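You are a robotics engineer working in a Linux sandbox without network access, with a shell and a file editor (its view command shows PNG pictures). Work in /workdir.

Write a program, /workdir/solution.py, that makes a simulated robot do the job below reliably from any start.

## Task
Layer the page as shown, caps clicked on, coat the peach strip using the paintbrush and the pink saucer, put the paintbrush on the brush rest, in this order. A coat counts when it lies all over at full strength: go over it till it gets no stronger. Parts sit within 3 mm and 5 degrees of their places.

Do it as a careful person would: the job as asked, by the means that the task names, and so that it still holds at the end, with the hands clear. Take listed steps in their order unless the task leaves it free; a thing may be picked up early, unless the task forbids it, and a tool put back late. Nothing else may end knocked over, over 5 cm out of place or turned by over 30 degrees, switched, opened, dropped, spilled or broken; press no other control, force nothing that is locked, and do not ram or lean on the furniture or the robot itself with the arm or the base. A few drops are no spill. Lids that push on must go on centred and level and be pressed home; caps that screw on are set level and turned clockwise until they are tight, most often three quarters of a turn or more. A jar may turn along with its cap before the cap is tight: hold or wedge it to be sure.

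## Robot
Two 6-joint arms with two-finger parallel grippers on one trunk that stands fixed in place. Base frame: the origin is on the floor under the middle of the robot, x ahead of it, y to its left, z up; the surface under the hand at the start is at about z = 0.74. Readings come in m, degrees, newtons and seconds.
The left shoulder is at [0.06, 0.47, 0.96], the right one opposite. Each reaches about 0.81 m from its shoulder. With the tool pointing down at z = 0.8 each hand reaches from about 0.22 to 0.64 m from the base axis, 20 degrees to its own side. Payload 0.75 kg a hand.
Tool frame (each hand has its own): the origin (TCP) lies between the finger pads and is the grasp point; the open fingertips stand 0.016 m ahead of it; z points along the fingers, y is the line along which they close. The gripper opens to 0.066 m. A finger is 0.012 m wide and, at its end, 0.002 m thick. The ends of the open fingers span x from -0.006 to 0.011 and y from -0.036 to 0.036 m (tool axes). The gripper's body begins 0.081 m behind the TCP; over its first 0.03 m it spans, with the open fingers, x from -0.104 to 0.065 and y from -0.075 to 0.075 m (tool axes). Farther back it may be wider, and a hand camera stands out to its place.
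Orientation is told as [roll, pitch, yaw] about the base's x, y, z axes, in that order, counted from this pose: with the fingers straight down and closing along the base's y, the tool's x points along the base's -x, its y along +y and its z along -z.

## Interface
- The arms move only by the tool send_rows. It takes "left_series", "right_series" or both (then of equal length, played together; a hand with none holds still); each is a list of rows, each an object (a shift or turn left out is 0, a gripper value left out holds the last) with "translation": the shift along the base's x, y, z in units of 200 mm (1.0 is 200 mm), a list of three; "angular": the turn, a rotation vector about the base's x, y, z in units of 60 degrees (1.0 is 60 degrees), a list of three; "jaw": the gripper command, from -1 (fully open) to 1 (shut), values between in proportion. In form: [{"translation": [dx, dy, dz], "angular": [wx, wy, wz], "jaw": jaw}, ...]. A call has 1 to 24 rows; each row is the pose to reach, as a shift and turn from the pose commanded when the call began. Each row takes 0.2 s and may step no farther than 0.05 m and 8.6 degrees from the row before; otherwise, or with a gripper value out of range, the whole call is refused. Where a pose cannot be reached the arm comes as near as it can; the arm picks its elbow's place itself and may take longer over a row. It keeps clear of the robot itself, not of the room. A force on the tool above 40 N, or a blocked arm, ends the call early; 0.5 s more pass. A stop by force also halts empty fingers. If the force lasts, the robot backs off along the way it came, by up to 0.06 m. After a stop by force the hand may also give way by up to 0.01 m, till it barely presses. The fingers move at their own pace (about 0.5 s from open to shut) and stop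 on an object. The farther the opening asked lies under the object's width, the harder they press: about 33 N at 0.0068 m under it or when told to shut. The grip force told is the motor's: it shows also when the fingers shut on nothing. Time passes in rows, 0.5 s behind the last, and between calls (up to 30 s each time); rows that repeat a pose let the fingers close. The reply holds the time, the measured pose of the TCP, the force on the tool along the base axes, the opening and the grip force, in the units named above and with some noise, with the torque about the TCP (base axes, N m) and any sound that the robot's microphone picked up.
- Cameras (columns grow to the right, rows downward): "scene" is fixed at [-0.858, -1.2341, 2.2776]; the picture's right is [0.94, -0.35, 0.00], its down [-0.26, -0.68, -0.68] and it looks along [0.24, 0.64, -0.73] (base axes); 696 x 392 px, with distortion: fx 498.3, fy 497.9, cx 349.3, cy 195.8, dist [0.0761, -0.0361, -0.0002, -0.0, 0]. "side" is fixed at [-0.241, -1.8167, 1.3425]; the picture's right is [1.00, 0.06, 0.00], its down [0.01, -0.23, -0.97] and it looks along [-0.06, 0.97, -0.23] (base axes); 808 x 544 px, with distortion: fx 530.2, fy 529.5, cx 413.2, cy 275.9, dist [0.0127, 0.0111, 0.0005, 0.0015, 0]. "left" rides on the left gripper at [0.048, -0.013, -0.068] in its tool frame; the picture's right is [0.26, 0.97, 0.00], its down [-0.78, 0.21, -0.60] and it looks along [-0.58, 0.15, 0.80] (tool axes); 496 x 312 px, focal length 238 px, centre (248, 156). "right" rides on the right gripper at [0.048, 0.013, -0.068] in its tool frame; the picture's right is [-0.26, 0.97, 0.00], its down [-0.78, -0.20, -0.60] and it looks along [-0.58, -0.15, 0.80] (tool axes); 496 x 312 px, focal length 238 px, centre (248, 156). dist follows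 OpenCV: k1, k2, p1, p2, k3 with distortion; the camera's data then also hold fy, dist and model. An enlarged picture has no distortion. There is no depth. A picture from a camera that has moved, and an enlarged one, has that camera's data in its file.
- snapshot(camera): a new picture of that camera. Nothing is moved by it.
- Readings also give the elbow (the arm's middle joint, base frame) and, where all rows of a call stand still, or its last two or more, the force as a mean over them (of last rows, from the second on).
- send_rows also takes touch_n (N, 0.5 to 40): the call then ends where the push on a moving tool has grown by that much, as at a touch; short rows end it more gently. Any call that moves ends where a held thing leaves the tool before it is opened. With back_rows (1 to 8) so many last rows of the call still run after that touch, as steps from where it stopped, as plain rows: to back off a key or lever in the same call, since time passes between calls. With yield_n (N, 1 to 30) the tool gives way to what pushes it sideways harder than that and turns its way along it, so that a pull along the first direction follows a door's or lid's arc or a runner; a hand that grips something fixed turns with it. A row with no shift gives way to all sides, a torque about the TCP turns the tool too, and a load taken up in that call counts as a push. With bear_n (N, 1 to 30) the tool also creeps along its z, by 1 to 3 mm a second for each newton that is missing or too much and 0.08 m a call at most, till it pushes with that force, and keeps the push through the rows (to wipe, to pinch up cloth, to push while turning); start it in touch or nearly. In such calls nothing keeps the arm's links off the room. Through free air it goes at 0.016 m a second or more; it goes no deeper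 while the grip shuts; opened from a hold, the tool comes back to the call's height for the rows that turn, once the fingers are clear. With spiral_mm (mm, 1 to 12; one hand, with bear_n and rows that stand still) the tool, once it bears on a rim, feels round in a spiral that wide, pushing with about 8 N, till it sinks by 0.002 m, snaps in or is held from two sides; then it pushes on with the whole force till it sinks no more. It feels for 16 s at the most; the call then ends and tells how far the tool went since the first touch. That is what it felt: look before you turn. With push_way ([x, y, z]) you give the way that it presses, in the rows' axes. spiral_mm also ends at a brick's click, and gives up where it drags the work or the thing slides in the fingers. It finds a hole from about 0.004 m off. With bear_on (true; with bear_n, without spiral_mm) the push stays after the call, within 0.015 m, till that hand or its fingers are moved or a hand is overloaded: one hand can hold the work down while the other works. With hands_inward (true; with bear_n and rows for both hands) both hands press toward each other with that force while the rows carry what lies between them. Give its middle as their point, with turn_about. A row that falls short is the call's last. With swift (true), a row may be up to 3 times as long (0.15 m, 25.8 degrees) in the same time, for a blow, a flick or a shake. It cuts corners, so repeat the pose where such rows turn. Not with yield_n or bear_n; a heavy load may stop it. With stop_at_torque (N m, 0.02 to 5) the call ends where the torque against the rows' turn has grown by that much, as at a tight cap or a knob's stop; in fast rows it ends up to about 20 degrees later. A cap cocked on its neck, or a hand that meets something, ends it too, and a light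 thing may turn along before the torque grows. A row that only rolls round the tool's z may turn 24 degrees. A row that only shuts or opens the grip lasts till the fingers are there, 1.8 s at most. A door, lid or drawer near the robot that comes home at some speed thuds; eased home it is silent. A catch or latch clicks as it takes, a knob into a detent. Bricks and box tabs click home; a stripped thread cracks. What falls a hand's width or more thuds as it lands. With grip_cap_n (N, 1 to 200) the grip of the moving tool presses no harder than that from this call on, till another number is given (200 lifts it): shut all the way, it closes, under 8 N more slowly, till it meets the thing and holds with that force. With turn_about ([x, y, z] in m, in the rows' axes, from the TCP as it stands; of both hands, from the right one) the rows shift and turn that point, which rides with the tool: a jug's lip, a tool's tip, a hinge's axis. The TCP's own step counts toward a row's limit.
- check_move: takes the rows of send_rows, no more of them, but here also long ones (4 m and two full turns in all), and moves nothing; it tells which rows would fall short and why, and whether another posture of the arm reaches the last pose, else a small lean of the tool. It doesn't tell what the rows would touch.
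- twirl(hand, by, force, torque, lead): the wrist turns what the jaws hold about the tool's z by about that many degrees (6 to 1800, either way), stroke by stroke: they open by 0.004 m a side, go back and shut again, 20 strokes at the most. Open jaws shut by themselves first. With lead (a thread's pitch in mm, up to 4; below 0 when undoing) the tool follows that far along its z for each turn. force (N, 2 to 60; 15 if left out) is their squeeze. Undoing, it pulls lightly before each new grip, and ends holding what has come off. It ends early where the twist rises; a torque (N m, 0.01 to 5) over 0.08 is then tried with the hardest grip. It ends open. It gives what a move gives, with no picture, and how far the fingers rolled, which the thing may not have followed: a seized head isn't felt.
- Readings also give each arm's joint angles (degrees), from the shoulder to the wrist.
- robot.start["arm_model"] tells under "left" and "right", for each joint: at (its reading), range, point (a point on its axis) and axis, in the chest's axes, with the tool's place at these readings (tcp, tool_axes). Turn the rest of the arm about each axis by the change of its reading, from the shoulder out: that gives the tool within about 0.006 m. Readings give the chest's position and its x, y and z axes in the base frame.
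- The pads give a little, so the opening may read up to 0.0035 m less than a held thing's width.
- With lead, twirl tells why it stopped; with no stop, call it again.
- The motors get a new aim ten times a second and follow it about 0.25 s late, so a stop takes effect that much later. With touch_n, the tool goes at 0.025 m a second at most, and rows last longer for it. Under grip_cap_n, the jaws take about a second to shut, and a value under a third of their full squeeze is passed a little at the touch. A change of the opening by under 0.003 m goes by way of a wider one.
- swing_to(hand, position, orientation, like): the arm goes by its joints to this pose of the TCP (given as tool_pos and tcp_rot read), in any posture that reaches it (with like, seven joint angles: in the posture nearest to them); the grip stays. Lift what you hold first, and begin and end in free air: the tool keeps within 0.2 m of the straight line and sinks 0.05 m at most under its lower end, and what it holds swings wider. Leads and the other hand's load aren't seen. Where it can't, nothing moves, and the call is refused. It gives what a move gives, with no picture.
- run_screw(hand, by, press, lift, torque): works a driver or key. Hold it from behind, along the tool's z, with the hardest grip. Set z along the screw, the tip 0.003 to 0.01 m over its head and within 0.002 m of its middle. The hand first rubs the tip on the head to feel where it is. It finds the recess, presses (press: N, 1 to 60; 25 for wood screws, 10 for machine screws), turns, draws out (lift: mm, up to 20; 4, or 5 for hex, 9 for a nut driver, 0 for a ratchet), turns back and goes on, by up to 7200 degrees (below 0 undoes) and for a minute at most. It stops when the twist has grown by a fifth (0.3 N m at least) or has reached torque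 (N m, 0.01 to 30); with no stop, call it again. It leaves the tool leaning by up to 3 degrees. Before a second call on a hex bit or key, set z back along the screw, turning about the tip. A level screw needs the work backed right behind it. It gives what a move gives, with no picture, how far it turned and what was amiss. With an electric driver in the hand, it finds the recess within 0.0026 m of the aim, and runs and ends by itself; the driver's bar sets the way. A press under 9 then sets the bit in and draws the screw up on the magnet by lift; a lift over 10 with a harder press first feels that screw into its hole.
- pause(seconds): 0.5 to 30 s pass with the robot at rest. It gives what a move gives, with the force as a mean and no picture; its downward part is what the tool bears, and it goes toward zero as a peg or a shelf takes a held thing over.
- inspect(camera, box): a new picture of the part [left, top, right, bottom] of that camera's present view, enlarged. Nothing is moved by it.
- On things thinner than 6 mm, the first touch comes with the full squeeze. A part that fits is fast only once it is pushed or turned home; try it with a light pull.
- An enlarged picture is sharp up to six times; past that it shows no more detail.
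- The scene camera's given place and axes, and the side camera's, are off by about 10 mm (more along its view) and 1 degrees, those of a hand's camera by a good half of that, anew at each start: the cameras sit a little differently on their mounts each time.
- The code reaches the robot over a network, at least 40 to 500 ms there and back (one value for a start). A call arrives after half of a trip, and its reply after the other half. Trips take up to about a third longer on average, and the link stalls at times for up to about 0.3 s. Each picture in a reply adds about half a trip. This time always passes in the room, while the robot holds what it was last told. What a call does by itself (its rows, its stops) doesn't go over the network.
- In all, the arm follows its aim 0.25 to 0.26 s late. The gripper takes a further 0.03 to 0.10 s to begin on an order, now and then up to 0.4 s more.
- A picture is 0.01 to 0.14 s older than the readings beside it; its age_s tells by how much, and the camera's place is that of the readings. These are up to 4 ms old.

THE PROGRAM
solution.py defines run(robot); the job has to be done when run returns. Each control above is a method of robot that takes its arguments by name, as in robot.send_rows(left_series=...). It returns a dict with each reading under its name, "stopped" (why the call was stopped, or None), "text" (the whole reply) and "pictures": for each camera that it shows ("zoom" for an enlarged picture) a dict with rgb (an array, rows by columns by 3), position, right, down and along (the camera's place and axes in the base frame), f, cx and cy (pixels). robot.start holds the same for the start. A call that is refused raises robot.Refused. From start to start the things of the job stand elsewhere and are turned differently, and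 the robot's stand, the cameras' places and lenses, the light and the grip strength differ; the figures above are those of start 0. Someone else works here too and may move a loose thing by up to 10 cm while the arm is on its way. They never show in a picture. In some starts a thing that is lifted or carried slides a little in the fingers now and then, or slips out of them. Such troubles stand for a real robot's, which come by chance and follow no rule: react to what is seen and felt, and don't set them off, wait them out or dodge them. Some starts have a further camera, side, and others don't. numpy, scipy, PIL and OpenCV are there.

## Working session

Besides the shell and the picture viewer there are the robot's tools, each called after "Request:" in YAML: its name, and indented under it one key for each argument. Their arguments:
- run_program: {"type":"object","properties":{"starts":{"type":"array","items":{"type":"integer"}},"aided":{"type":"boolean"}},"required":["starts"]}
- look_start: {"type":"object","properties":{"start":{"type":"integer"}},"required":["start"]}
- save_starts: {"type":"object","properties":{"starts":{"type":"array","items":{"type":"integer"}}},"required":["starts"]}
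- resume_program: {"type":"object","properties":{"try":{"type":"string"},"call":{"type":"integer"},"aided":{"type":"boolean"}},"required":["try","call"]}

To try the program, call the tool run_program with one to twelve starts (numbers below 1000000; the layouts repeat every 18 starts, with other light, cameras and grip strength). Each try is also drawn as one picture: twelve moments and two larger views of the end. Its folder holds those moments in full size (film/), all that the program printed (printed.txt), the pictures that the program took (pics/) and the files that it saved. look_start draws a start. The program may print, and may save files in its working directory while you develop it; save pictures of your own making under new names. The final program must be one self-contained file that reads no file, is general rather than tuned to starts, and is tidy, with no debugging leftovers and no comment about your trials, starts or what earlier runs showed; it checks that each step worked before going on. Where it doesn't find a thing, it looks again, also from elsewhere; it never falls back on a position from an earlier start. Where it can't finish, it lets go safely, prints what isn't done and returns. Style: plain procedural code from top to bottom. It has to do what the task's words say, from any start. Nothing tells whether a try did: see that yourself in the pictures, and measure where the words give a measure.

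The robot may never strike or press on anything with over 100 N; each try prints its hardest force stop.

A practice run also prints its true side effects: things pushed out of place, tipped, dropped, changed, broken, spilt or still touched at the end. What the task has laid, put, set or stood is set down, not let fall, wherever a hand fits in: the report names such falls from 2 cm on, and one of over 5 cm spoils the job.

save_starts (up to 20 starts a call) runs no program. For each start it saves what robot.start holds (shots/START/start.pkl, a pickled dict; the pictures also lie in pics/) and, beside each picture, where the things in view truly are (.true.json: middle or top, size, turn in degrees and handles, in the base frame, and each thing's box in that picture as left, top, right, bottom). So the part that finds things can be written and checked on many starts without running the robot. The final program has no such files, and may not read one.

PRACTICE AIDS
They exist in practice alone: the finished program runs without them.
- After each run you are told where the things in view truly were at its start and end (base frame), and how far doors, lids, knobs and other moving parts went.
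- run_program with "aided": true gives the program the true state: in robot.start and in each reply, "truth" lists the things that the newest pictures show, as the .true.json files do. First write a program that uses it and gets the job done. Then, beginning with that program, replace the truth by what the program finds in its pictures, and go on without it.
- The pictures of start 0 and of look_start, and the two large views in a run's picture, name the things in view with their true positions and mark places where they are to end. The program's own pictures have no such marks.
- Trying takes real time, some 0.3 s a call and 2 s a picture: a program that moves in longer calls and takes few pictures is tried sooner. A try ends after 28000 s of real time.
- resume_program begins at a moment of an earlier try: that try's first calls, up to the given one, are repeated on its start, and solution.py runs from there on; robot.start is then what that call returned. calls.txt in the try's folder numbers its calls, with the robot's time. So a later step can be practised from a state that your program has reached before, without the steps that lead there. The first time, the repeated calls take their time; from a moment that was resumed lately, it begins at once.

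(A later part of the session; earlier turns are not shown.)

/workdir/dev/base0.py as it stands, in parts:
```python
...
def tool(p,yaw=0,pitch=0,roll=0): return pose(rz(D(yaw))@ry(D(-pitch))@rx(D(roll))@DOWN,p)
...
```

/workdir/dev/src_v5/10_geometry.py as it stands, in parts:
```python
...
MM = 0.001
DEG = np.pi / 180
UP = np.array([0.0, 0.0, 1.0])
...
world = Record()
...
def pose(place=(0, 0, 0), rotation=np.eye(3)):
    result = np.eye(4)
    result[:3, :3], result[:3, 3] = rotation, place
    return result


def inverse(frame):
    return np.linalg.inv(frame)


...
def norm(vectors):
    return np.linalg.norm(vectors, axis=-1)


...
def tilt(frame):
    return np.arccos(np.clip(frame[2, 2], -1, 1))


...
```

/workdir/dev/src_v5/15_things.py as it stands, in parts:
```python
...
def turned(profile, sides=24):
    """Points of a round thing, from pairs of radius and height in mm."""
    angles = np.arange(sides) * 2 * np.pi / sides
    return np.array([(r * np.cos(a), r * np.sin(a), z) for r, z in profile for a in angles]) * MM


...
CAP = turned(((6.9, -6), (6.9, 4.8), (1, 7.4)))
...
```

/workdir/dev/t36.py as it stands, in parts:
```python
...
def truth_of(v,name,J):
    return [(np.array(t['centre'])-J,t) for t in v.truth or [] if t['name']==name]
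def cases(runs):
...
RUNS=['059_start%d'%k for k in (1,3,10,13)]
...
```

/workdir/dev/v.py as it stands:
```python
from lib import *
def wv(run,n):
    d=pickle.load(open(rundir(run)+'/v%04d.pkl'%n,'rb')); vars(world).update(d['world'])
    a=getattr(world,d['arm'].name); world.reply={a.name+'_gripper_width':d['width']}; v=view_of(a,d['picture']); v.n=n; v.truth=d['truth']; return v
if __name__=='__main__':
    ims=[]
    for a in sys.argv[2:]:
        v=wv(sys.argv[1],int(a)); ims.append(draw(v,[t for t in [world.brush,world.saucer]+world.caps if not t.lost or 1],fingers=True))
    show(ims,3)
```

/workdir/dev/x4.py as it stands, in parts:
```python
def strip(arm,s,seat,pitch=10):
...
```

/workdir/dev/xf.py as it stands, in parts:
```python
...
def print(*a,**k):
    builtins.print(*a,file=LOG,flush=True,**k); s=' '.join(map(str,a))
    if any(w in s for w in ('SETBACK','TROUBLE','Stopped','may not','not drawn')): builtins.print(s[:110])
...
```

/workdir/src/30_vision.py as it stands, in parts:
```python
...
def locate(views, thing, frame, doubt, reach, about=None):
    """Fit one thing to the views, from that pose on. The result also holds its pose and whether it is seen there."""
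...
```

View /workdir/view/a.png

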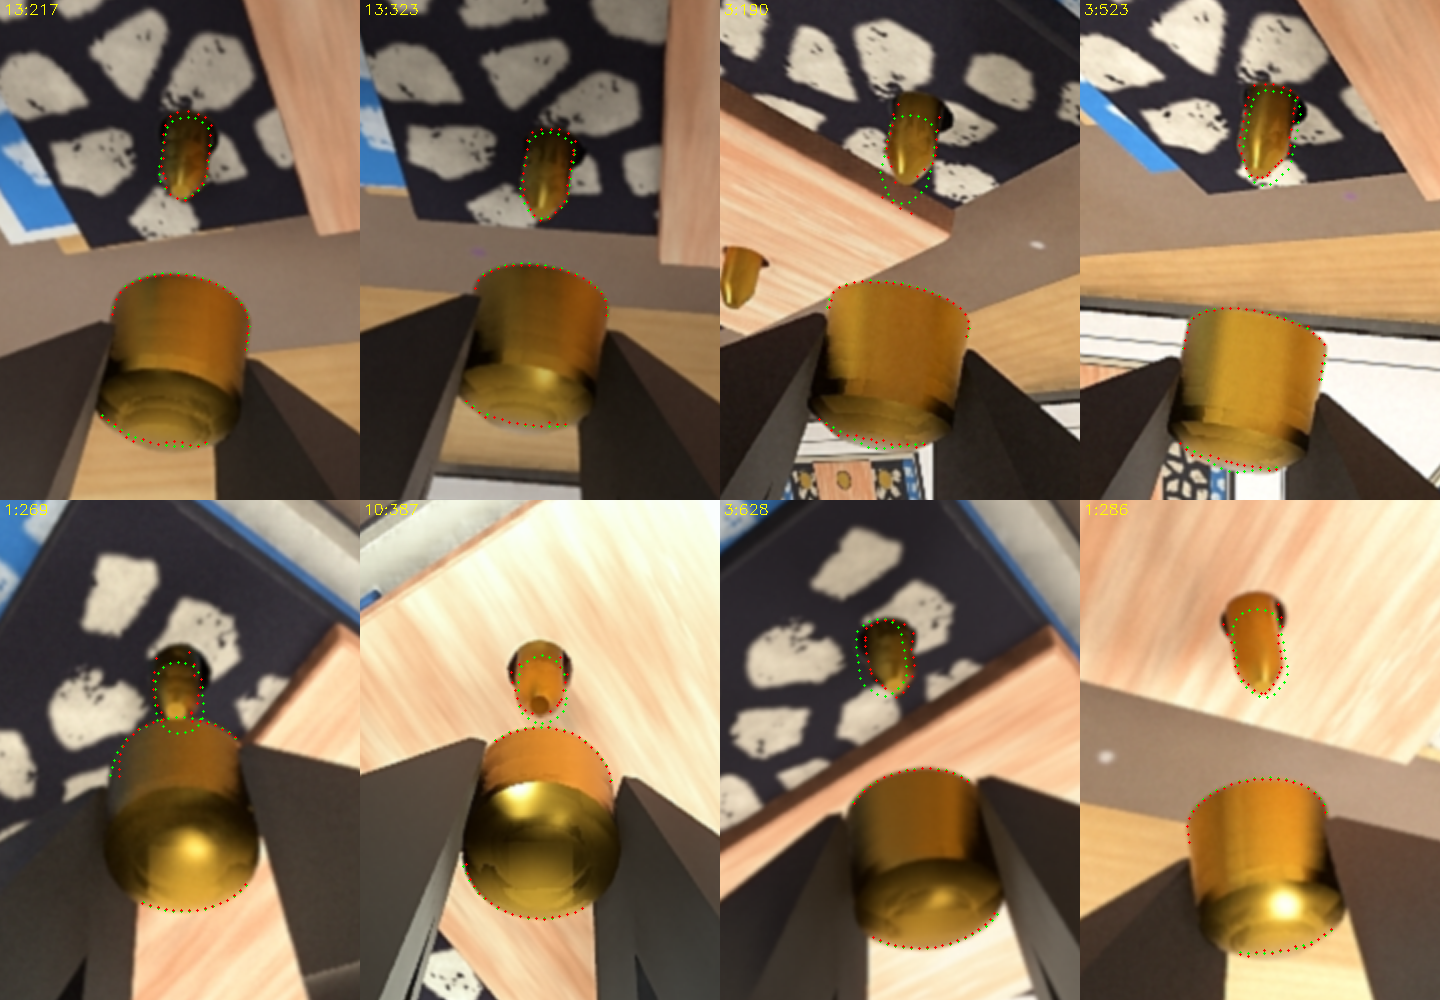

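```bash
cd /workdir/dev; cat > t38.py <<'E'
from t36 import *
import copy
GOOD={1:(208,231,247,269,286,317),3:(190,313,428,484,523,573,610,628,684,721),10:(219,254,287,304,337,387),13:(198,217,276,323,433,515,551,580,612,643)}
C=[]
for r,n,what,v,J,p,snap,l in cases(RUNS):
    if what=='grip' and n in GOOD[int(r[9:])]: C.append((r,n,v,J,int(p),dict(vars(world))))
def ev(cap,post=None,loud=0):
    R=[]
    for r,n,v,J,p,W in C:
        vars(world).update(W); arm=v.arm; s=arm.held; g=arm.grip; p0=s.pose; lib.where=lambda a:v.tool
        c,t=min(truth_of(v,'post cap',J),key=lambda p:norm(p[0]-s.pose[:3,3])); s.points=cap
        f=locate([v],s,v.tool@inverse(g),np.array([3*MM,.6*MM,3*MM,DEG,4*DEG,DEG]),20,v.tool)
        fw=np.cross(UP,v.tool[:3,1]); fw*=-np.sign(fw@v.tool[:3,0])/norm(fw); sd=np.cross(UP,fw)
        e=(f.pose[:3,3]-c)*1e3; row=[f.count,f.share,e@fw,e@sd,e[2],tilt(f.pose)/DEG]
        if post is not None:
            po=min(world.posts,key=lambda q:norm(q.pose[:2,3]-s.pose[:2,3])); po.points=post
            h=locate([v],po,po.pose,np.r_[MM,MM,0.5*MM,np.full(3,0.1*DEG)],13); d=(h.pose-po.pose)[:3,3]*1e3; row+=[h.count,h.share,d@fw,d@sd,d[2]]
        R.append(row)
        if loud: print(r[9:],n,p,np.round(row,2))
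    R=np.array(R); return R.mean(0).round(2),R.std(0).round(2)
if __name__=='__main__':
  for prof in (((6.9,-6),(6.9,4.8),(1,7.4)),((6.9,-6),(6.9,4.8),(4.5,6.4),(1,7.4)),((6.9,-6),(6.9,4.8),(5.5,6.2),(3.5,7),(1,7.4)),((6.9,-6),(6.9,4.5),(6,5.7),(4,6.7),(1,7.2)),((6.9,-6),(6.9,4.5),(6,5.4),(4,6.3),(1,6.8)),((6.8,-6),(6.8,4.5),(6,5.4),(4,6.3),(1,6.8)),((7,-6),(7,4.5),(6,5.7),(4,6.7),(1,7.2))):
    print(prof,*ev(turned(prof)))
  for prof in (((2.5,0),(2.5,6),(1.2,8)),((2.5,-4),(2.5,6),(1.2,8)),((2.5,-4),(2.5,5),(1,8)),((2.5,-4),(2.5,4),(1,8)),((2.5,-4),(2.5,4.5),(1,7.5)),((2.5,-4),(2.5,4),(1,7))):
    m,s=ev(CAP,turned(prof,12)); print(prof,m[6:],s[6:])
E
python3 t38.py; python3 - <<'E'
import json,glob
for f in sorted(glob.glob('/workdir/shots/0/*.true.json')+glob.glob('/workdir/shots/0/pics/*scene.true.json')):
    d=json.load(open(f)); d=d if isinstance(d,list) else d.get('things',d)
    for t in d:
        if 'cap' in t['name'] or 'journal' in t['name']: print({k:v for k,v in t.items() if k!='box'})
    break
E
```

```text
((6.9, -6), (6.9, 4.8), (1, 7.4)) [34.12  0.88  0.57 -0.41 -1.49  1.66] [3.65 0.1  1.47 0.73 0.89 1.17]
((6.9, -6), (6.9, 4.8), (4.5, 6.4), (1, 7.4)) [33.78  0.87  0.78 -0.38 -1.63  1.38] [3.71 0.1  1.55 0.73 0.87 1.  ]
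((6.9, -6), (6.9, 4.8), (5.5, 6.2), (3.5, 7), (1, 7.4)) [34.16  0.88  1.32 -0.35 -2.1   1.83] [3.34 0.1  1.6  0.74 0.81 1.07]
((6.9, -6), (6.9, 4.5), (6, 5.7), (4, 6.7), (1, 7.2)) [34.44  0.88  0.99 -0.37 -1.76  1.67] [2.91 0.08 1.62 0.77 0.89 0.95]
((6.9, -6), (6.9, 4.5), (6, 5.4), (4, 6.3), (1, 6.8)) [34.78  0.89  0.55 -0.4  -1.34  1.36] [2.88 0.07 1.25 0.76 0.59 0.63]
((6.8, -6), (6.8, 4.5), (6, 5.4), (4, 6.3), (1, 6.8)) [34.53  0.89 -0.15 -0.45 -0.82  1.38] [3.17 0.09 1.44 0.81 0.83 0.8 ]
((7, -6), (7, 4.5), (6, 5.7), (4, 6.7), (1, 7.2)) [34.19  0.88  1.46 -0.34 -2.08  1.7 ] [3.42 0.09 1.68 0.74 0.87 0.98]
((2.5, 0), (2.5, 6), (1.2, 8)) [21.    0.77 -1.01 -0.34 -0.19] [3.86 0.11 0.7  0.7  0.19]
((2.5, -4), (2.5, 6), (1.2, 8)) [15.88  0.8  -0.63 -0.3  -0.17] [3.65 0.13 0.64 0.68 0.18]
((2.5, -4), (2.5, 5), (1, 8)) [17.28  0.91 -0.35 -0.3  -0.06] [3.15 0.08 0.7  0.66 0.18]
((2.5, -4), (2.5, 4), (1, 8)) [14.34  0.78 -0.11 -0.3   0.02] [2.09 0.09 0.63 0.63 0.16]
((2.5, -4), (2.5, 4.5), (1, 7.5)) [16.62  0.92  0.02 -0.27  0.05] [2.74 0.07 0.72 0.64 0.18]
((2.5, -4), (2.5, 4), (1, 7)) [15.78  0.93  0.38 -0.26  0.16] [2.2  0.06 0.74 0.62 0.2 ]
{'name': 'post cap', 'centre': [0.461, -0.264, 0.755], 'size': [0.014, 0.014, 0.012], 'yaw': 53.0, 'tilt': 0, 'foot_top_z': [0.749, 0.761]}
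{'name': 'post cap', 'centre': [0.576, -0.062, 0.755], 'size': [0.014, 0.014, 0.012], 'yaw': -141.0, 'tilt': 0, 'foot_top_z': [0.749, 0.761]}
{'name': 'post cap', 'centre': [0.283, 0.088, 0.747], 'size': [0.014, 0.014, 0.012], 'yaw': 86.0, 'tilt': 89, 'foot_top_z': [0.739, 0.755]}
{'name': 'post cap', 'centre': [0.49, -0.226, 0.755], 'size': [0.014, 0.014, 0.012], 'yaw': -106.0, 'tilt': 0, 'foot_top_z': [0.749, 0.761]}
{'name': 'post cap', 'centre': [0.407, -0.405, 0.746], 'size': [0.014, 0.014, 0.012], 'yaw': 103.0, 'tilt': 0, 'foot_top_z': [0.74, 0.752]}
{'name': 'journal with brass posts', 'centre': [0.44, 0.05, 0.765], 'size': [0.146, 0.21, 0.032], 'yaw': -90.0, 'tilt': 0, 'foot_top_z': [0.749, 0.781]}
```

```bash
cd /workdir/dev; cat > t39.py <<'E'
from t38 import *
import t38
post=turned(((2.5,-4),(2.5,4.5),(1,7.6)),12)
import io,contextlib
def rows(cap):
    b=io.StringIO()
    with contextlib.redirect_stdout(b): ev(cap,post,1)
    return np.array([[float(x) for x in l.split('[')[1].strip(']').split()] for l in b.getvalue().strip().split('\n')]),b.getvalue()
for prof in (((6.9,-6),(6.9,4.8),(1,7.4)),((6.8,-6),(6.8,4.5),(6,5.4),(4,6.2),(1,6.6)),((6.9,-6),(6.9,4.2),(6,5.1),(4,6.),(1,6.4)),((6.85,-6),(6.85,4),(6,4.9),(4,5.8),(1,6.2)),((6.9,-6),(6.9,3.5),(6,4.5),(4,5.5),(1,6.)),((7,-6),(7,3.5),(6,4.5),(4,5.5),(1,6.))):
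    R,txt=rows(turned(prof)); d=R[:,2:5]-R[:,8:11]; print(prof,'share %.2f'%R[:,1].mean(),d.mean(0).round(2),d.std(0).round(2),R[:,5].mean().round(1))
R,txt=rows(turned(((6.8,-6),(6.8,4.5),(6,5.4),(4,6.2),(1,6.6)))); print(txt)
E
python3 t39.py
```

```text
((6.9, -6), (6.9, 4.8), (1, 7.4)) share 0.88 [ 0.6  -0.13 -1.53] [1.06 0.39 0.87] 1.7
((6.8, -6), (6.8, 4.5), (6, 5.4), (4, 6.2), (1, 6.6)) share 0.89 [-0.14 -0.17 -0.84] [1.02 0.41 0.83] 1.4
((6.9, -6), (6.9, 4.2), (6, 5.1), (4, 6.0), (1, 6.4)) share 0.87 [-0.23 -0.18 -0.59] [1.09 0.4  0.84] 1.6
((6.85, -6), (6.85, 4), (6, 4.9), (4, 5.8), (1, 6.2)) share 0.88 [-0.77 -0.21 -0.08] [0.78 0.43 0.74] 1.6
((6.9, -6), (6.9, 3.5), (6, 4.5), (4, 5.5), (1, 6.0)) share 0.83 [-1.49 -0.25  0.73] [0.8  0.5  0.93] 2.4
((7, -6), (7, 3.5), (6, 4.5), (4, 5.5), (1, 6.0)) share 0.82 [-1.03 -0.23  0.36] [0.84 0.45 0.8 ] 2.8
1 208 27 [36.    0.9   1.66  0.04 -0.99  1.42 15.    0.83  0.8   0.39  0.23]
1 231 26 [34.    1.    1.97 -0.69 -1.92  1.04 17.    0.94  0.88 -0.    0.22]
1 247 20 [25.    0.66  0.21  1.66 -1.65  1.28 14.    0.88 -0.04  0.62 -0.04]
1 269 9 [30.    0.83 -2.14  0.5  -0.89  1.7  12.    0.8  -0.95  0.04 -0.14]
1 286 34 [33.    0.89  0.09 -0.4  -1.07  1.52 18.    0.9   0.12 -0.34  0.04]
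1 317 10 [33.    0.94 -1.1   0.08 -0.93  0.86 12.    0.86 -1.16  0.29 -0.16]
3 190 39 [35.    0.92 -0.66 -0.31 -2.24  0.7  20.    0.95 -1.34  0.01 -0.52]
3 313 39 [37.    0.9  -0.82 -0.13 -1.55  1.55 19.    0.86 -0.35 -0.28  0.03]
3 428 39 [34.    0.87 -0.34 -0.36 -1.87  1.09 16.    0.73 -0.68 -0.48 -0.11]
3 484 26 [26.    0.6  -4.49 -0.49  2.17  4.43 18.    1.   -0.48  0.01 -0.02]
3 523 45 [36.    0.88 -0.14 -0.72 -0.29  1.16 22.    0.96 -0.02 -0.55  0.14]
3 573 45 [39.    0.91 -1.46 -0.2  -0.05  0.93 21.    0.95 -0.12 -0.4   0.13]
3 610 20 [36.    0.97 -1.05 -0.85 -0.84  1.4  16.    0.89  0.04 -0.79  0.08]
3 628 20 [35.    1.    1.22  0.52 -1.24  0.86 16.    1.    0.59  0.98  0.12]
3 684 34 [34.    0.85 -1.22 -0.31 -0.81  0.57 19.    0.95 -0.67 -0.22 -0.08]
3 721 20 [36.    0.97 -0.23 -0.68  0.38  0.36 15.    0.88  0.19 -0.47  0.11]
10 219 20 [37.    0.95 -0.34 -0.2  -0.81  1.4  15.    0.94  0.1  -0.15  0.04]
10 254 26 [38.    0.9   0.31  0.33 -1.02  0.52 17.    0.94  0.17  0.61  0.12]
10 287 10 [37.    1.   -0.02  0.14  0.22  2.29 16.    1.    0.2  -0.47  0.07]
10 304 20 [34.    0.87 -0.05 -0.17 -0.93  0.89 16.    0.94  0.32 -0.    0.04]
10 337 20 [38.    0.9  -1.69 -0.03 -0.66  0.98 14.    0.82 -0.4   0.02 -0.02]
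10 387 0 [37.    1.   -1.43 -0.45  0.18  1.92 12.    0.86 -0.19 -0.27  0.  ]
13 198 20 [37.    0.95  0.48  0.11 -1.26  0.41 16.    0.94  0.93  0.17  0.21]
13 217 26 [35.    0.83  1.57 -0.5  -1.52  1.69 18.    1.    0.71  0.24  0.21]
13 276 34 [37.    0.82  1.99 -0.82 -0.86  1.72 20.    1.    0.89  0.07  0.29]
13 323 34 [33.    0.89  2.64 -0.17 -1.02  1.87 20.    1.    0.74  0.15  0.31]
13 433 26 [36.    0.84  1.45 -1.7  -0.94  2.35 15.    0.83  0.82 -1.33  0.19]
13 515 34 [35.    0.81  1.36 -1.35 -0.69  2.84 20.    1.    1.08 -1.11  0.34]
13 551 10 [35.    0.9  -1.18 -2.77 -0.89  0.76 15.    1.   -1.1  -1.6  -0.22]
13 580 9 [35.    0.97 -0.46 -2.01 -0.19  1.17 15.    0.88 -0.11 -1.93 -0.1 ]
13 612 27 [31.    0.84 -0.18 -1.03 -1.53  1.22 18.    0.95 -0.48 -1.1  -0.12]
13 643 0 [36.    0.95 -1.52 -1.49  0.09  1.22 12.    0.92 -1.54 -1.01 -0.17]
```

```bash
cd /workdir/runs; for s in 1 10; do echo == $s; sed -n '/STEP coat_strip/,$p' 059_start$s/log.txt | grep -v "sight\|settle\|CKPT\|loc \|  held\|let go" | cut -c1-140 | head -62; done
```

```text
== 1
[332] STEP coat_strip [] t=488
[332] TAKE right brush [ -22 -234   30] tilt 0 yaw 0 pitch 38 w 0.03 score 2.86
[343] SHOWN loaded False grip [-79   0   9] pitch 37.0 roll 0 w 0.007
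[344] T shown pivot [  12 -115   73] bend 0.1 slope 24 pitch 36.9 roll -1 err [ 0.3 -0.1 -0.2]
[345]   shades 105/102 108/104 112/104 106/106 105/102 104/100
[353] SHOWN loaded False grip [-78   0  10] pitch 33.3 roll 0 w 0.007
[354] T shown pivot [  16 -114   82] bend 0.1 slope 21 pitch 33.3 roll -3 err [0.5 1.4 0.3]
[355]   shades 105/102 108/104 112/104 106/106 105/102 104/100
[363] SHOWN loaded False grip [-82   0  11] pitch 26.2 roll 0 w 0.007
[364] T shown pivot [  19 -113   91] bend 0.1 slope 18 pitch 26.7 roll -11 err [-4.5 -1.4  1.2]
[365]   shades 105/102 108/104 112/104 106/106 105/102 104/100
[373] SHOWN loaded False grip [-81   0  10] pitch 21.8 roll 0 w 0.0066
[374] T shown pivot [  13 -114   85] bend 0.1 slope 20 pitch 21.3 roll -20 err [-3.3 -1.   2.6]
[375]   shades 105/101 108/104 112/104 106/106 105/102 104/100
[383] SHOWN loaded False grip [-80   6  10] pitch 15.1 roll -30 w 0.0066
[384] T shown pivot [  15 -115   90] bend 0.1 slope 18 pitch 15.1 roll -23 err [-3.8 -1.6  1.3]
[385]   shades 104/101 108/103 112/104 106/106 104/102 104/100
[393] SHOWN loaded False grip [-78   6  10] pitch 8.8 roll -30 w 0.0066
[394] T shown pivot [  15 -114   92] bend 0.1 slope 18 pitch 8.6 roll -28 err [-3.7 -1.8  1.7]
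[395]   shades 105/101 108/104 112/104 106/106 105/102 104/100
[404] SHOWN loaded False grip [-77   6  10] pitch 2.2 roll -30 w 0.0066
[405] T shown pivot [  15 -116   91] bend 0.1 slope 18 pitch 2.2 roll -28 err [-3.7 -1.8  1.6]
[406]   shades 105/101 108/103 112/104 106/106 105/102 104/100
[414] SHOWN loaded False grip [-76   6  11] pitch -4.3 roll -30 w 0.0066
[415] T shown pivot [  16 -114   89] bend 0.1 slope 18 pitch -4.1 roll -28 err [-4.  -1.8  1. ]
[416]   shades 105/101 108/103 112/104 106/106 105/102 104/100
[424] SHOWN loaded False grip [-75   6  11] pitch -10.8 roll -30 w 0.0066
[425] T shown pivot [  16 -115   93] bend 0.1 slope 18 pitch -11.0 roll -28 err [-4.4 -1.4  1.7]
[426]   shades 105/101 108/103 112/104 106/106 105/102 104/100
[434] SHOWN loaded False grip [-73   6  10] pitch -17.0 roll -30 w 0.0066
[435] T shown pivot [  16 -114   92] bend 0.1 slope 18 pitch -17.2 roll -28 err [-3.8 -2.3  1.7]
[436]   shades 105/101 107/103 112/104 106/105 104/102 104/100
[444] SHOWN loaded False grip [-69   6  10] pitch -24.0 roll -30 w 0.0066
[445] T shown pivot [  16 -115   93] bend 0.1 slope 18 pitch -23.1 roll -28 err [-1.6 -1.8 -1. ]
[446]   shades 104/101 107/103 111/104 106/105 104/102 104/100
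[454] SHOWN loaded False grip [-65   5   8] pitch -31.8 roll -30 w 0.0066
[455] T shown pivot [  19 -116   93] bend 0.1 slope 17 pitch -31.6 roll -28 err [ 1.6 -1.2 -2. ]
[456]   shades 104/101 108/103 112/104 106/106 105/102 104/100
  [462] right hand out of reach, approached as far as the arm can: row 14 (row 14: joint 5 at its end (1 is at the shoulder); short by 0.02 
  [464] right hand out of reach, approached as far as the arm can: row 2 (row 2: joint 5 at its end (1 is at the shoulder); short by 0.025 m
  [466] right hand out of reach, approached as far as the arm can: row 1 (row 1: joint 5 at its end (1 is at the shoulder); short by 0.025 m
  [468] right hand out of reach, approached as far as the arm can: row 1 (row 1: joint 5 at its end (1 is at the shoulder); short by 0.016 m
  [470] right hand out of reach, approached as far as the arm can: row 1 (row 1: joint 5 at its end (1 is at the shoulder); short by 0.011 m
  [472] right hand out of reach, approached as far as the arm can: row 1 (row 1: joint 5 at its end (1 is at the shoulder); short by 0.008 m
[475] SHOWN loaded False grip [-62   5   8] pitch -39.7 roll -30 w 0.0066
[476] T shown pivot [  35 -117  107] bend 0.1 slope 11 pitch -39.9 roll -28 err [3.5 0.  0.7]
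[477]   shades 104/101 107/103 111/104 106/105 105/102 104/100
  [484] right hand out of reach, approached as far as the arm can: row 16 (row 16: joint 5 at its end (1 is at the shoulder); short by 0.029
  [486] right hand out of reach, approached as far as the arm can: row 1 (row 1: joint 5 at its end (1 is at the shoulder); short by 0.016 m
  [488] right hand out of reach, approached as far as the arm can: row 1 (row 1: joint 5 at its end (1 is at the shoulder); short by 0.011 m
  [490] right hand out of reach, approached as far as the arm can: row 1 (row 1: joint 5 at its end (1 is at the shoulder); short by 0.009 m
  [492] right hand out of reach, approached as far as the arm can: row 1 (row 1: joint 5 at its end (1 is at the shoulder); short by 0.021 m
  [494] right hand out of reach, approached as far as the arm can: row 1 (row 1: joint 5 at its end (1 is at the shoulder); short by 0.017 m
  [496] right hand out of reach, approached as far as the arm can: row 1 (row 1: joint 5 at its end (1 is at the shoulder); short by 0.015 m
[497] SETBACK the arm falls short
[509] FIND brush True [ -19 -232   30] 1 0
[509] TAKE right brush [ -19 -232   30] tilt 0 yaw 0 pitch 38 w 0.03 score 2.83
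[519] SHOWN loaded True grip [-79   0   9] pitch 37.5 roll 0 w 0.007
[520] T shown pivot [  13 -115   70] bend 0.1 slope 25 pitch 38.4 roll -3 err [-0.7 -0.1 -2.2]
[521]   shades 105/101 108/104 112/104 106/105 104/102 104/100
[529] SHOWN loaded False grip [-101    0   11] pitch 31.1 roll 0 w 0.007
[530] T shown pivot [  20 -114   85] bend 0.1 slope 19 pitch 31.1 roll -11 err [-19.5  -6.7   7.6]
== 10
[396] STEP coat_strip [] t=729
[396] TAKE right brush [ -22 -235   30] tilt 0 yaw 0 pitch 38 w 0.03 score 4.88
[406] SHOWN loaded False grip [-17   3   5] pitch 38.0 roll -30 w 0.0084
[407] T shown pivot [  11 -117   72] bend 0.1 slope 25 pitch 38.1 roll -31 err [ 0.9 -0.2 -0.3]
[408]   shades 105/104 107/104 111/104 105/105 104/100 103/101
[416] SHOWN loaded False grip [-15   3   5] pitch 31.2 roll -30 w 0.0084
[417] T shown pivot [  16 -116   78] bend 0.1 slope 19 pitch 31.9 roll -30 err [ 1.3 -2.  -2.4]
[418]   shades 105/103 107/104 110/104 105/105 104/100 103/101
[426] SHOWN loaded False grip [-16   3   6] pitch 22.2 roll -30 w 0.0084
[427] T shown pivot [  16 -115   84] bend 0.1 slope 16 pitch 22.6 roll -30 err [ 0.2 -1.3 -1.5]
[428]   shades 105/104 107/105 111/104 105/105 104/100 103/101
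[436] SHOWN loaded False grip [-13   3   6] pitch 13.8 roll -30 w 0.0084
[437] T shown pivot [  17 -113   84] bend 0.1 slope 16 pitch 13.7 roll -29 err [ 1.8  1.1 -1.2]
[438]   shades 105/104 107/105 111/104 105/105 104/100 103/101
[446] SHOWN loaded True grip [-13   3   6] pitch 5.2 roll -30 w 0.0084
[447] T shown pivot [  17 -112   88] bend 0.1 slope 16 pitch 4.7 roll -29 err [ 0.5  1.1 -0.3]
[447] STROKE 0.0015 [None, (90, 25, 1.3)]
[447] SETBACK the paintbrush has shifted in the fingers
[460] FIND brush True [ -20 -234   30] 1 0
[460] TAKE right brush [ -20 -234   30] tilt 0 yaw 0 pitch 37 w 0.03 score 4.88
[471] SHOWN loaded True grip [-17   0   9] pitch 37.6 roll 0 w 0.0109
[472] T shown pivot [  10 -116   70] bend 0.1 slope 25 pitch 38.2 roll 0 err [-0.5  1.2 -1.9]
[473]   shades 105/104 107/104 111/104 105/105 104/100 103/102
[481] SHOWN loaded True grip [-20   4   6] pitch 28.2 roll -30 w 0.0084
[482] T shown pivot [  19 -112   90] bend 0.1 slope 16 pitch 28.3 roll -31 err [-3.2 -1.1  0.9]
[482] STROKE 0.0 [(70, 25, 0.9), (80, 35, 1.9)]
[491] SHOWN loaded True grip [-16   3   5] pitch 28.1 roll -30 w 0.0084
[492] T shown pivot [   9 -117   68] bend 0.1 slope 25 pitch 28.2 roll -31 err [ 0.6 -0.1 -1. ]
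[493]   shades 97/93 65/61 63/58 76/73 100/91 101/98
[501] SHOWN loaded True grip [-17   4   6] pitch 21.9 roll -30 w 0.0084
[502] T shown pivot [  15 -114   79] bend 0.1 slope 19 pitch 22.0 roll -29 err [-0.9 -0.9 -0.1]
[502] STROKE 0.0 [None, (90, 35, 1.8)]
[502] SETBACK the paintbrush has shifted in the fingers
[515] FIND brush True [ -19 -232   30] 0 0
[515] TAKE right brush [ -19 -232   30] tilt 0 yaw 0 pitch 38 w 0.03 score 4.88
[524] SHOWN loaded True grip [-16   0   9] pitch 36.9 roll 0 w 0.0109
[525] T shown pivot [   7 -116   72] bend 0.1 slope 25 pitch 37.4 roll 0 err [-0.2  0.7 -1.7]
[526]   shades 97/93 65/62 63/58 76/74 100/91 101/98
[534] SHOWN loaded True grip [-19   3   6] pitch 28.1 roll -30 w 0.0084
[535] T shown pivot [  16 -115   88] bend 0.1 slope 16 pitch 28.0 roll -31 err [-3.2 -0.8  1.2]
[535] STROKE 0.0 [(70, 25, 0.8), (80, 35, 1.9)]
[544] SHOWN loaded True grip [-15   3   5] pitch 27.2 roll -30 w 0.0084
[545] T shown pivot [   8 -118   70] bend 0.1 slope 24 pitch 26.8 roll -30 err [ 0.4 -0.1 -0.4]
[546]   shades 97/93 65/61 63/58 76/73 100/91 101/98
[554] SHOWN loaded True grip [-14   3   5] pitch 18.7 roll -30 w 0.0084
[555] T shown pivot [  16 -114   83] bend 0.1 slope 17 pitch 19.1 roll -29 err [ 0.6 -0.1 -1.3]
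[555] STROKE 0.0005 [None, (80, 30, 1.7)]
[555] SETBACK the paintbrush has shifted in the fingers
[568] FIND brush True [ -14 -231   30] 0 0
[568] TAKE right brush [ -14 -231   30] tilt 0 yaw 0 pitch 38 w 0.03 score 4.88
[578] SHOWN loaded True grip [-15   0   9] pitch 37.5 roll 0 w 0.0109
[579] T shown pivot [   7 -114   70] bend 0.1 slope 25 pitch 37.6 roll -1 err [-0.6  0.7 -1.6]
[580]   shades 97/93 65/61 63/58 76/73 100/91 101/98
[588] SHOWN loaded True grip [-15   4   7] pitch 30.1 roll -30 w 0.0084
[589] T shown pivot [  17 -114   84] bend 0.1 slope 18 pitch 30.3 roll -31 err [ 0.3 -0.4 -0.5]
[589] STROKE 0.0 [(70, 25, 0.9), (80, 35, 1.9)]
[598] SHOWN loaded True grip [-14   4   6] pitch 28.8 roll -30 w 0.0084
[599] T shown pivot [  14 -116   69] bend 0.1 slope 24 pitch 28.8 roll -30 err [ 0.9 -0.2 -0.7]
[600]   shades 67/65 62/59 63/58 58/58 66/56 96/62
[608] SHOWN loaded True grip [-13   4   7] pitch 24.3 roll -30 w 0.0084
[609] T shown pivot [  17 -114   75] bend 0.1 slope 20 pitch 24.1 roll -29 err [ 1.9 -0.8 -1.3]
[609] STROKE 0.0 [None, (90, 35, 1.9)]
```

```bash
cd /workdir/runs; for s in 3 13; do echo == $s; sed -n '/STEP coat_strip/,$p' 059_start$s/log.txt | grep -v "sight\|settle\|CKPT\|loc \|  held\|let go" | cut -c1-140 | head -36; done; grep -h "FIND saucer" 059_start*/log.txt | head -12
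```

```text
== 3
[732] STEP coat_strip [] t=1198
[732] TAKE right brush [  19 -477    7] tilt 1 yaw -14 pitch 43 w 0.03 score 3.02
[744] SHOWN loaded False grip [-83   4   7] pitch 45.3 roll -30 w 0.0067
[745] T shown pivot [  12 -112   74] bend 0.1 slope 25 pitch 45.2 roll -28 err [0.5 2.7 0.6]
[746]   shades 105/105 104/105 107/105 101/104 101/100 103/103
[754] SHOWN loaded False grip [-82   5   8] pitch 41.3 roll -30 w 0.0067
[755] T shown pivot [  16 -113   81] bend 0.1 slope 21 pitch 41.0 roll -28 err [ 0.9  1.8 -0.3]
[756]   shades 105/105 104/105 107/105 101/104 101/100 103/103
[765] SHOWN loaded False grip [-82   5   9] pitch 37.6 roll -30 w 0.0067
[766] T shown pivot [  16 -113   79] bend 0.1 slope 21 pitch 37.8 roll -28 err [0.7 1.9 0.1]
[767]   shades 104/105 104/105 107/105 101/104 101/99 103/103
[776] SHOWN loaded False grip [-81   5   9] pitch 32.5 roll -30 w 0.0067
[777] T shown pivot [  19 -114   83] bend 0.1 slope 20 pitch 32.7 roll -28 err [ 0.5  0.9 -1.2]
[778]   shades 104/105 105/105 107/105 101/104 102/100 103/103
[787] SHOWN loaded False grip [-82   6  10] pitch 25.9 roll -30 w 0.0067
[788] T shown pivot [  18 -110   87] bend 0.1 slope 18 pitch 25.7 roll -28 err [-1.5 -0.3  0.3]
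[789]   shades 104/105 105/105 108/105 101/104 102/100 103/103
[798] SHOWN loaded False grip [-80   6  10] pitch 18.4 roll -30 w 0.0067
[799] T shown pivot [  18 -113   91] bend 0.1 slope 17 pitch 17.9 roll -28 err [-0.3  0.4 -0.1]
[800]   shades 104/105 105/105 108/105 101/104 102/100 103/103
[809] SHOWN loaded False grip [-78   6  11] pitch 9.5 roll -30 w 0.0067
[810] T shown pivot [  21 -112   95] bend 0.1 slope 16 pitch 9.4 roll -28 err [-0.1  0.3  0.4]
[811]   shades 104/104 104/104 106/105 101/104 101/100 103/103
[820] SHOWN loaded False grip [-76   7  12] pitch 0.8 roll -30 w 0.0067
[821] T shown pivot [  20 -113   94] bend 0.1 slope 16 pitch 1.0 roll -28 err [-1.2  0.5  0.1]
[822]   shades 104/104 105/105 108/105 101/104 102/100 103/103
[831] SHOWN loaded False grip [-30   0  10] pitch -8.2 roll 0 w 0.0067
[832] T shown pivot [  20 -113   92] bend 0.1 slope 15 pitch -9.2 roll -28 err [ 38.9  14.1 -12.7]
[833]   shades 104/104 105/105 107/105 102/104 102/100 103/103
[835] TROUBLE the saucer is out of the brush's reach
Stopped: the saucer is out of the brush's reach. Not done: coating the peach strip; laying the paintbrush on its rest.
[835] STEP withdraw [] t=1416
== 13
[657] STEP coat_strip [] t=1222
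[657] TAKE right brush [   1 -495    7] tilt 1 yaw -14 pitch 43 w 0.03 score 2.69
[670] SHOWN loaded False grip [-82   0   9] pitch 43.3 roll 0 w 0.007
[671] T shown pivot [  11 -114   73] bend 0.1 slope 24 pitch 43.6 roll -2 err [-1.1  0.4 -1.2]
[672]   shades 104/102 106/103 110/103 104/104 103/100 102/100
[680] SHOWN loaded False grip [-82   0   9] pitch 40.9 roll 0 w 0.0066
[681] T shown pivot [  12 -115   76] bend 0.1 slope 23 pitch 41.5 roll -16 err [-0.4 -1.7 -1.9]
[682]   shades 104/101 107/103 110/103 104/104 103/100 102/100
[690] SHOWN loaded True grip [-81   0  10] pitch 35.9 roll 0 w 0.0066
[691] T shown pivot [  13 -113   82] bend 0.1 slope 20 pitch 35.6 roll -20 err [-0.7  0.8 -0.6]
[691] STROKE 0.0005 [None, (70, 25, 1.6)]
[691] SETBACK the paintbrush has shifted in the fingers
[703] FIND brush True [   2 -494    7] -16 1
[703] TAKE right brush [   2 -494    7] tilt 1 yaw -16 pitch 43 w 0.03 score 2.69
[714] SHOWN loaded True grip [-85   0   9] pitch 42.8 roll 0 w 0.0067
[715] T shown pivot [  11 -117   73] bend 0.1 slope 24 pitch 44.1 roll -0 err [-1.5 -2.3 -4.2]
[716]   shades 105/101 107/103 110/103 104/105 103/101 102/100
[724] SHOWN loaded True grip [-84   0   9] pitch 40.9 roll 0 w 0.0067
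[725] T shown pivot [   9 -118   71] bend 0.1 slope 24 pitch 41.9 roll -1 err [-1.2 -2.2 -3.6]
[725] STROKE 0.0 [None, (70, 30, 1.8)]
[725] SETBACK the paintbrush has shifted in the fingers
[737] FIND brush True [   1 -494    7] -17 1
[737] TAKE right brush [   1 -494    7] tilt 1 yaw -17 pitch 43 w 0.03 score 2.69
[749] SHOWN loaded True grip [-83   0   9] pitch 42.7 roll 0 w 0.007
[750] T shown pivot [  11 -117   72] bend 0.1 slope 24 pitch 43.4 roll -0 err [-1.7 -1.5 -3.6]
[751]   shades 104/101 107/103 110/103 104/104 103/100 102/100
[759] SHOWN loaded True grip [-82   0  10] pitch 40.8 roll 0 w 0.0069
[760] T shown pivot [  10 -118   71] bend 0.1 slope 24 pitch 41.4 roll -4 err [-0.9 -2.9 -2.4]
[760] STROKE 0.0 [None, (70, 30, 1.8)]
[760] SETBACK the paintbrush has shifted in the fingers
[771] FIND brush True [   0 -494    7] -18 1
[771] TAKE right brush [   0 -494    7] tilt 1 yaw -18 pitch 43 w 0.03 score 2.69
[783] SHOWN loaded True grip [-83   0   7] pitch 45.0 roll 0 w 0.0067
[784] T shown pivot [  10 -117   70] bend 0.1 slope 26 pitch 45.7 roll -21 err [-1.1 -1.4 -3.6]
[785]   shades 105/101 107/103 110/103 104/104 103/100 102/100
[793] SHOWN loaded True grip [-82   0   8] pitch 40.9 roll 0 w 0.0065
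[28] FIND saucer True [  85 -388   15] 0 1
[28] FIND saucer True [ -50 -510    7] 0 1
[28] FIND saucer True [  33 -352   15] 0 1
[28] FIND saucer True [  68 -389   16] 0 1
[28] FIND saucer True [ 127 -378   15] 0 1
[29] FIND saucer True [ 125 -349   15] 0 0
[28] FIND saucer True [ 142 -328   15] 0 0
[28] FIND saucer True [  31 -435   13] 0 11
[28] FIND saucer True [  83 -364   15] 0 0
```

```bash
cd /workdir; ls dev/x*.py | tr '\n' ' '; for r in runs/04[5-9]* runs/05[0-8]*; do echo "$r $(wc -l < $r/printed.txt)"; done | tr '\n' ';'; echo; cat dev/ptools.py | head -70
```

```text
dev/x1.py dev/x10.py dev/x11.py dev/x12.py dev/x13.py dev/x14.py dev/x15.py dev/x16.py dev/x17.py dev/x18.py dev/x19.py dev/x2.py dev/x20.py dev/x21.py dev/x22.py dev/x23.py dev/x24.py dev/x25.py dev/x25b.py dev/x26.py dev/x27.py dev/x28.py dev/x29.py dev/x3.py dev/x4.py dev/x5.py dev/x6.py dev/x7.py dev/x8.py dev/x9.py dev/xf.py runs/045_start0 15;runs/046_start0 33;runs/047_start0 54;runs/048_start0 45;runs/049_start0 12;runs/050_start0 37;runs/051_start0 208;runs/052_start0 32;runs/053_start0 395;runs/054_start0 28;runs/055_start0 140;runs/056_start0 17;runs/057_start0 13;runs/058_start0 56;
def tr(tag,J=None,cam='right',use=False):
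    J=DBG.J if J is None else J
    r=world.robot.snapshot(camera=cam); T={t['name']:t for t in r.get('truth',[])}; arm=world.right
    if 'paintbrush' not in T or 'paintbrush bristles' not in T:
        if cam!='left': return tr(tag,J,'scene' if cam=='right' else 'left',use)
        return say('T',tag,'unseen')
    b,h=T['paintbrush'],T['paintbrush bristles']; c=np.array(b['centre'])-J; p=np.array(h['pivot'])-J; W=where(arm)
    x=(p-c)/norm(p-c); y=np.array(h['axis'],float); y-=x*(x@y); y/=norm(y); y*=np.sign(y@W[:3,1])
    B=pose(p-x*.096,np.array([x,y,np.cross(x,y)]).T); I=inverse(W)@B
    say('T',tag,'pivot',(p*1e3).round().astype(int),'bend',h['now'],'slope %.0f'%(-np.arcsin(x[2])/DEG),'pitch %.1f'%(np.arcsin(I[2,0])/DEG),'roll %.0f'%(np.arcsin(I[1,2])/DEG),'err',((p-carry(W@inverse(arm.grip),[.096,0,0]))*1e3).round(1) if arm.held else '')
    if use: arm.grip=inverse(B)@W
    return pose(-BRUSH_TIP)@arm.grip
DBG.J=(.4385,.05,.74)
```

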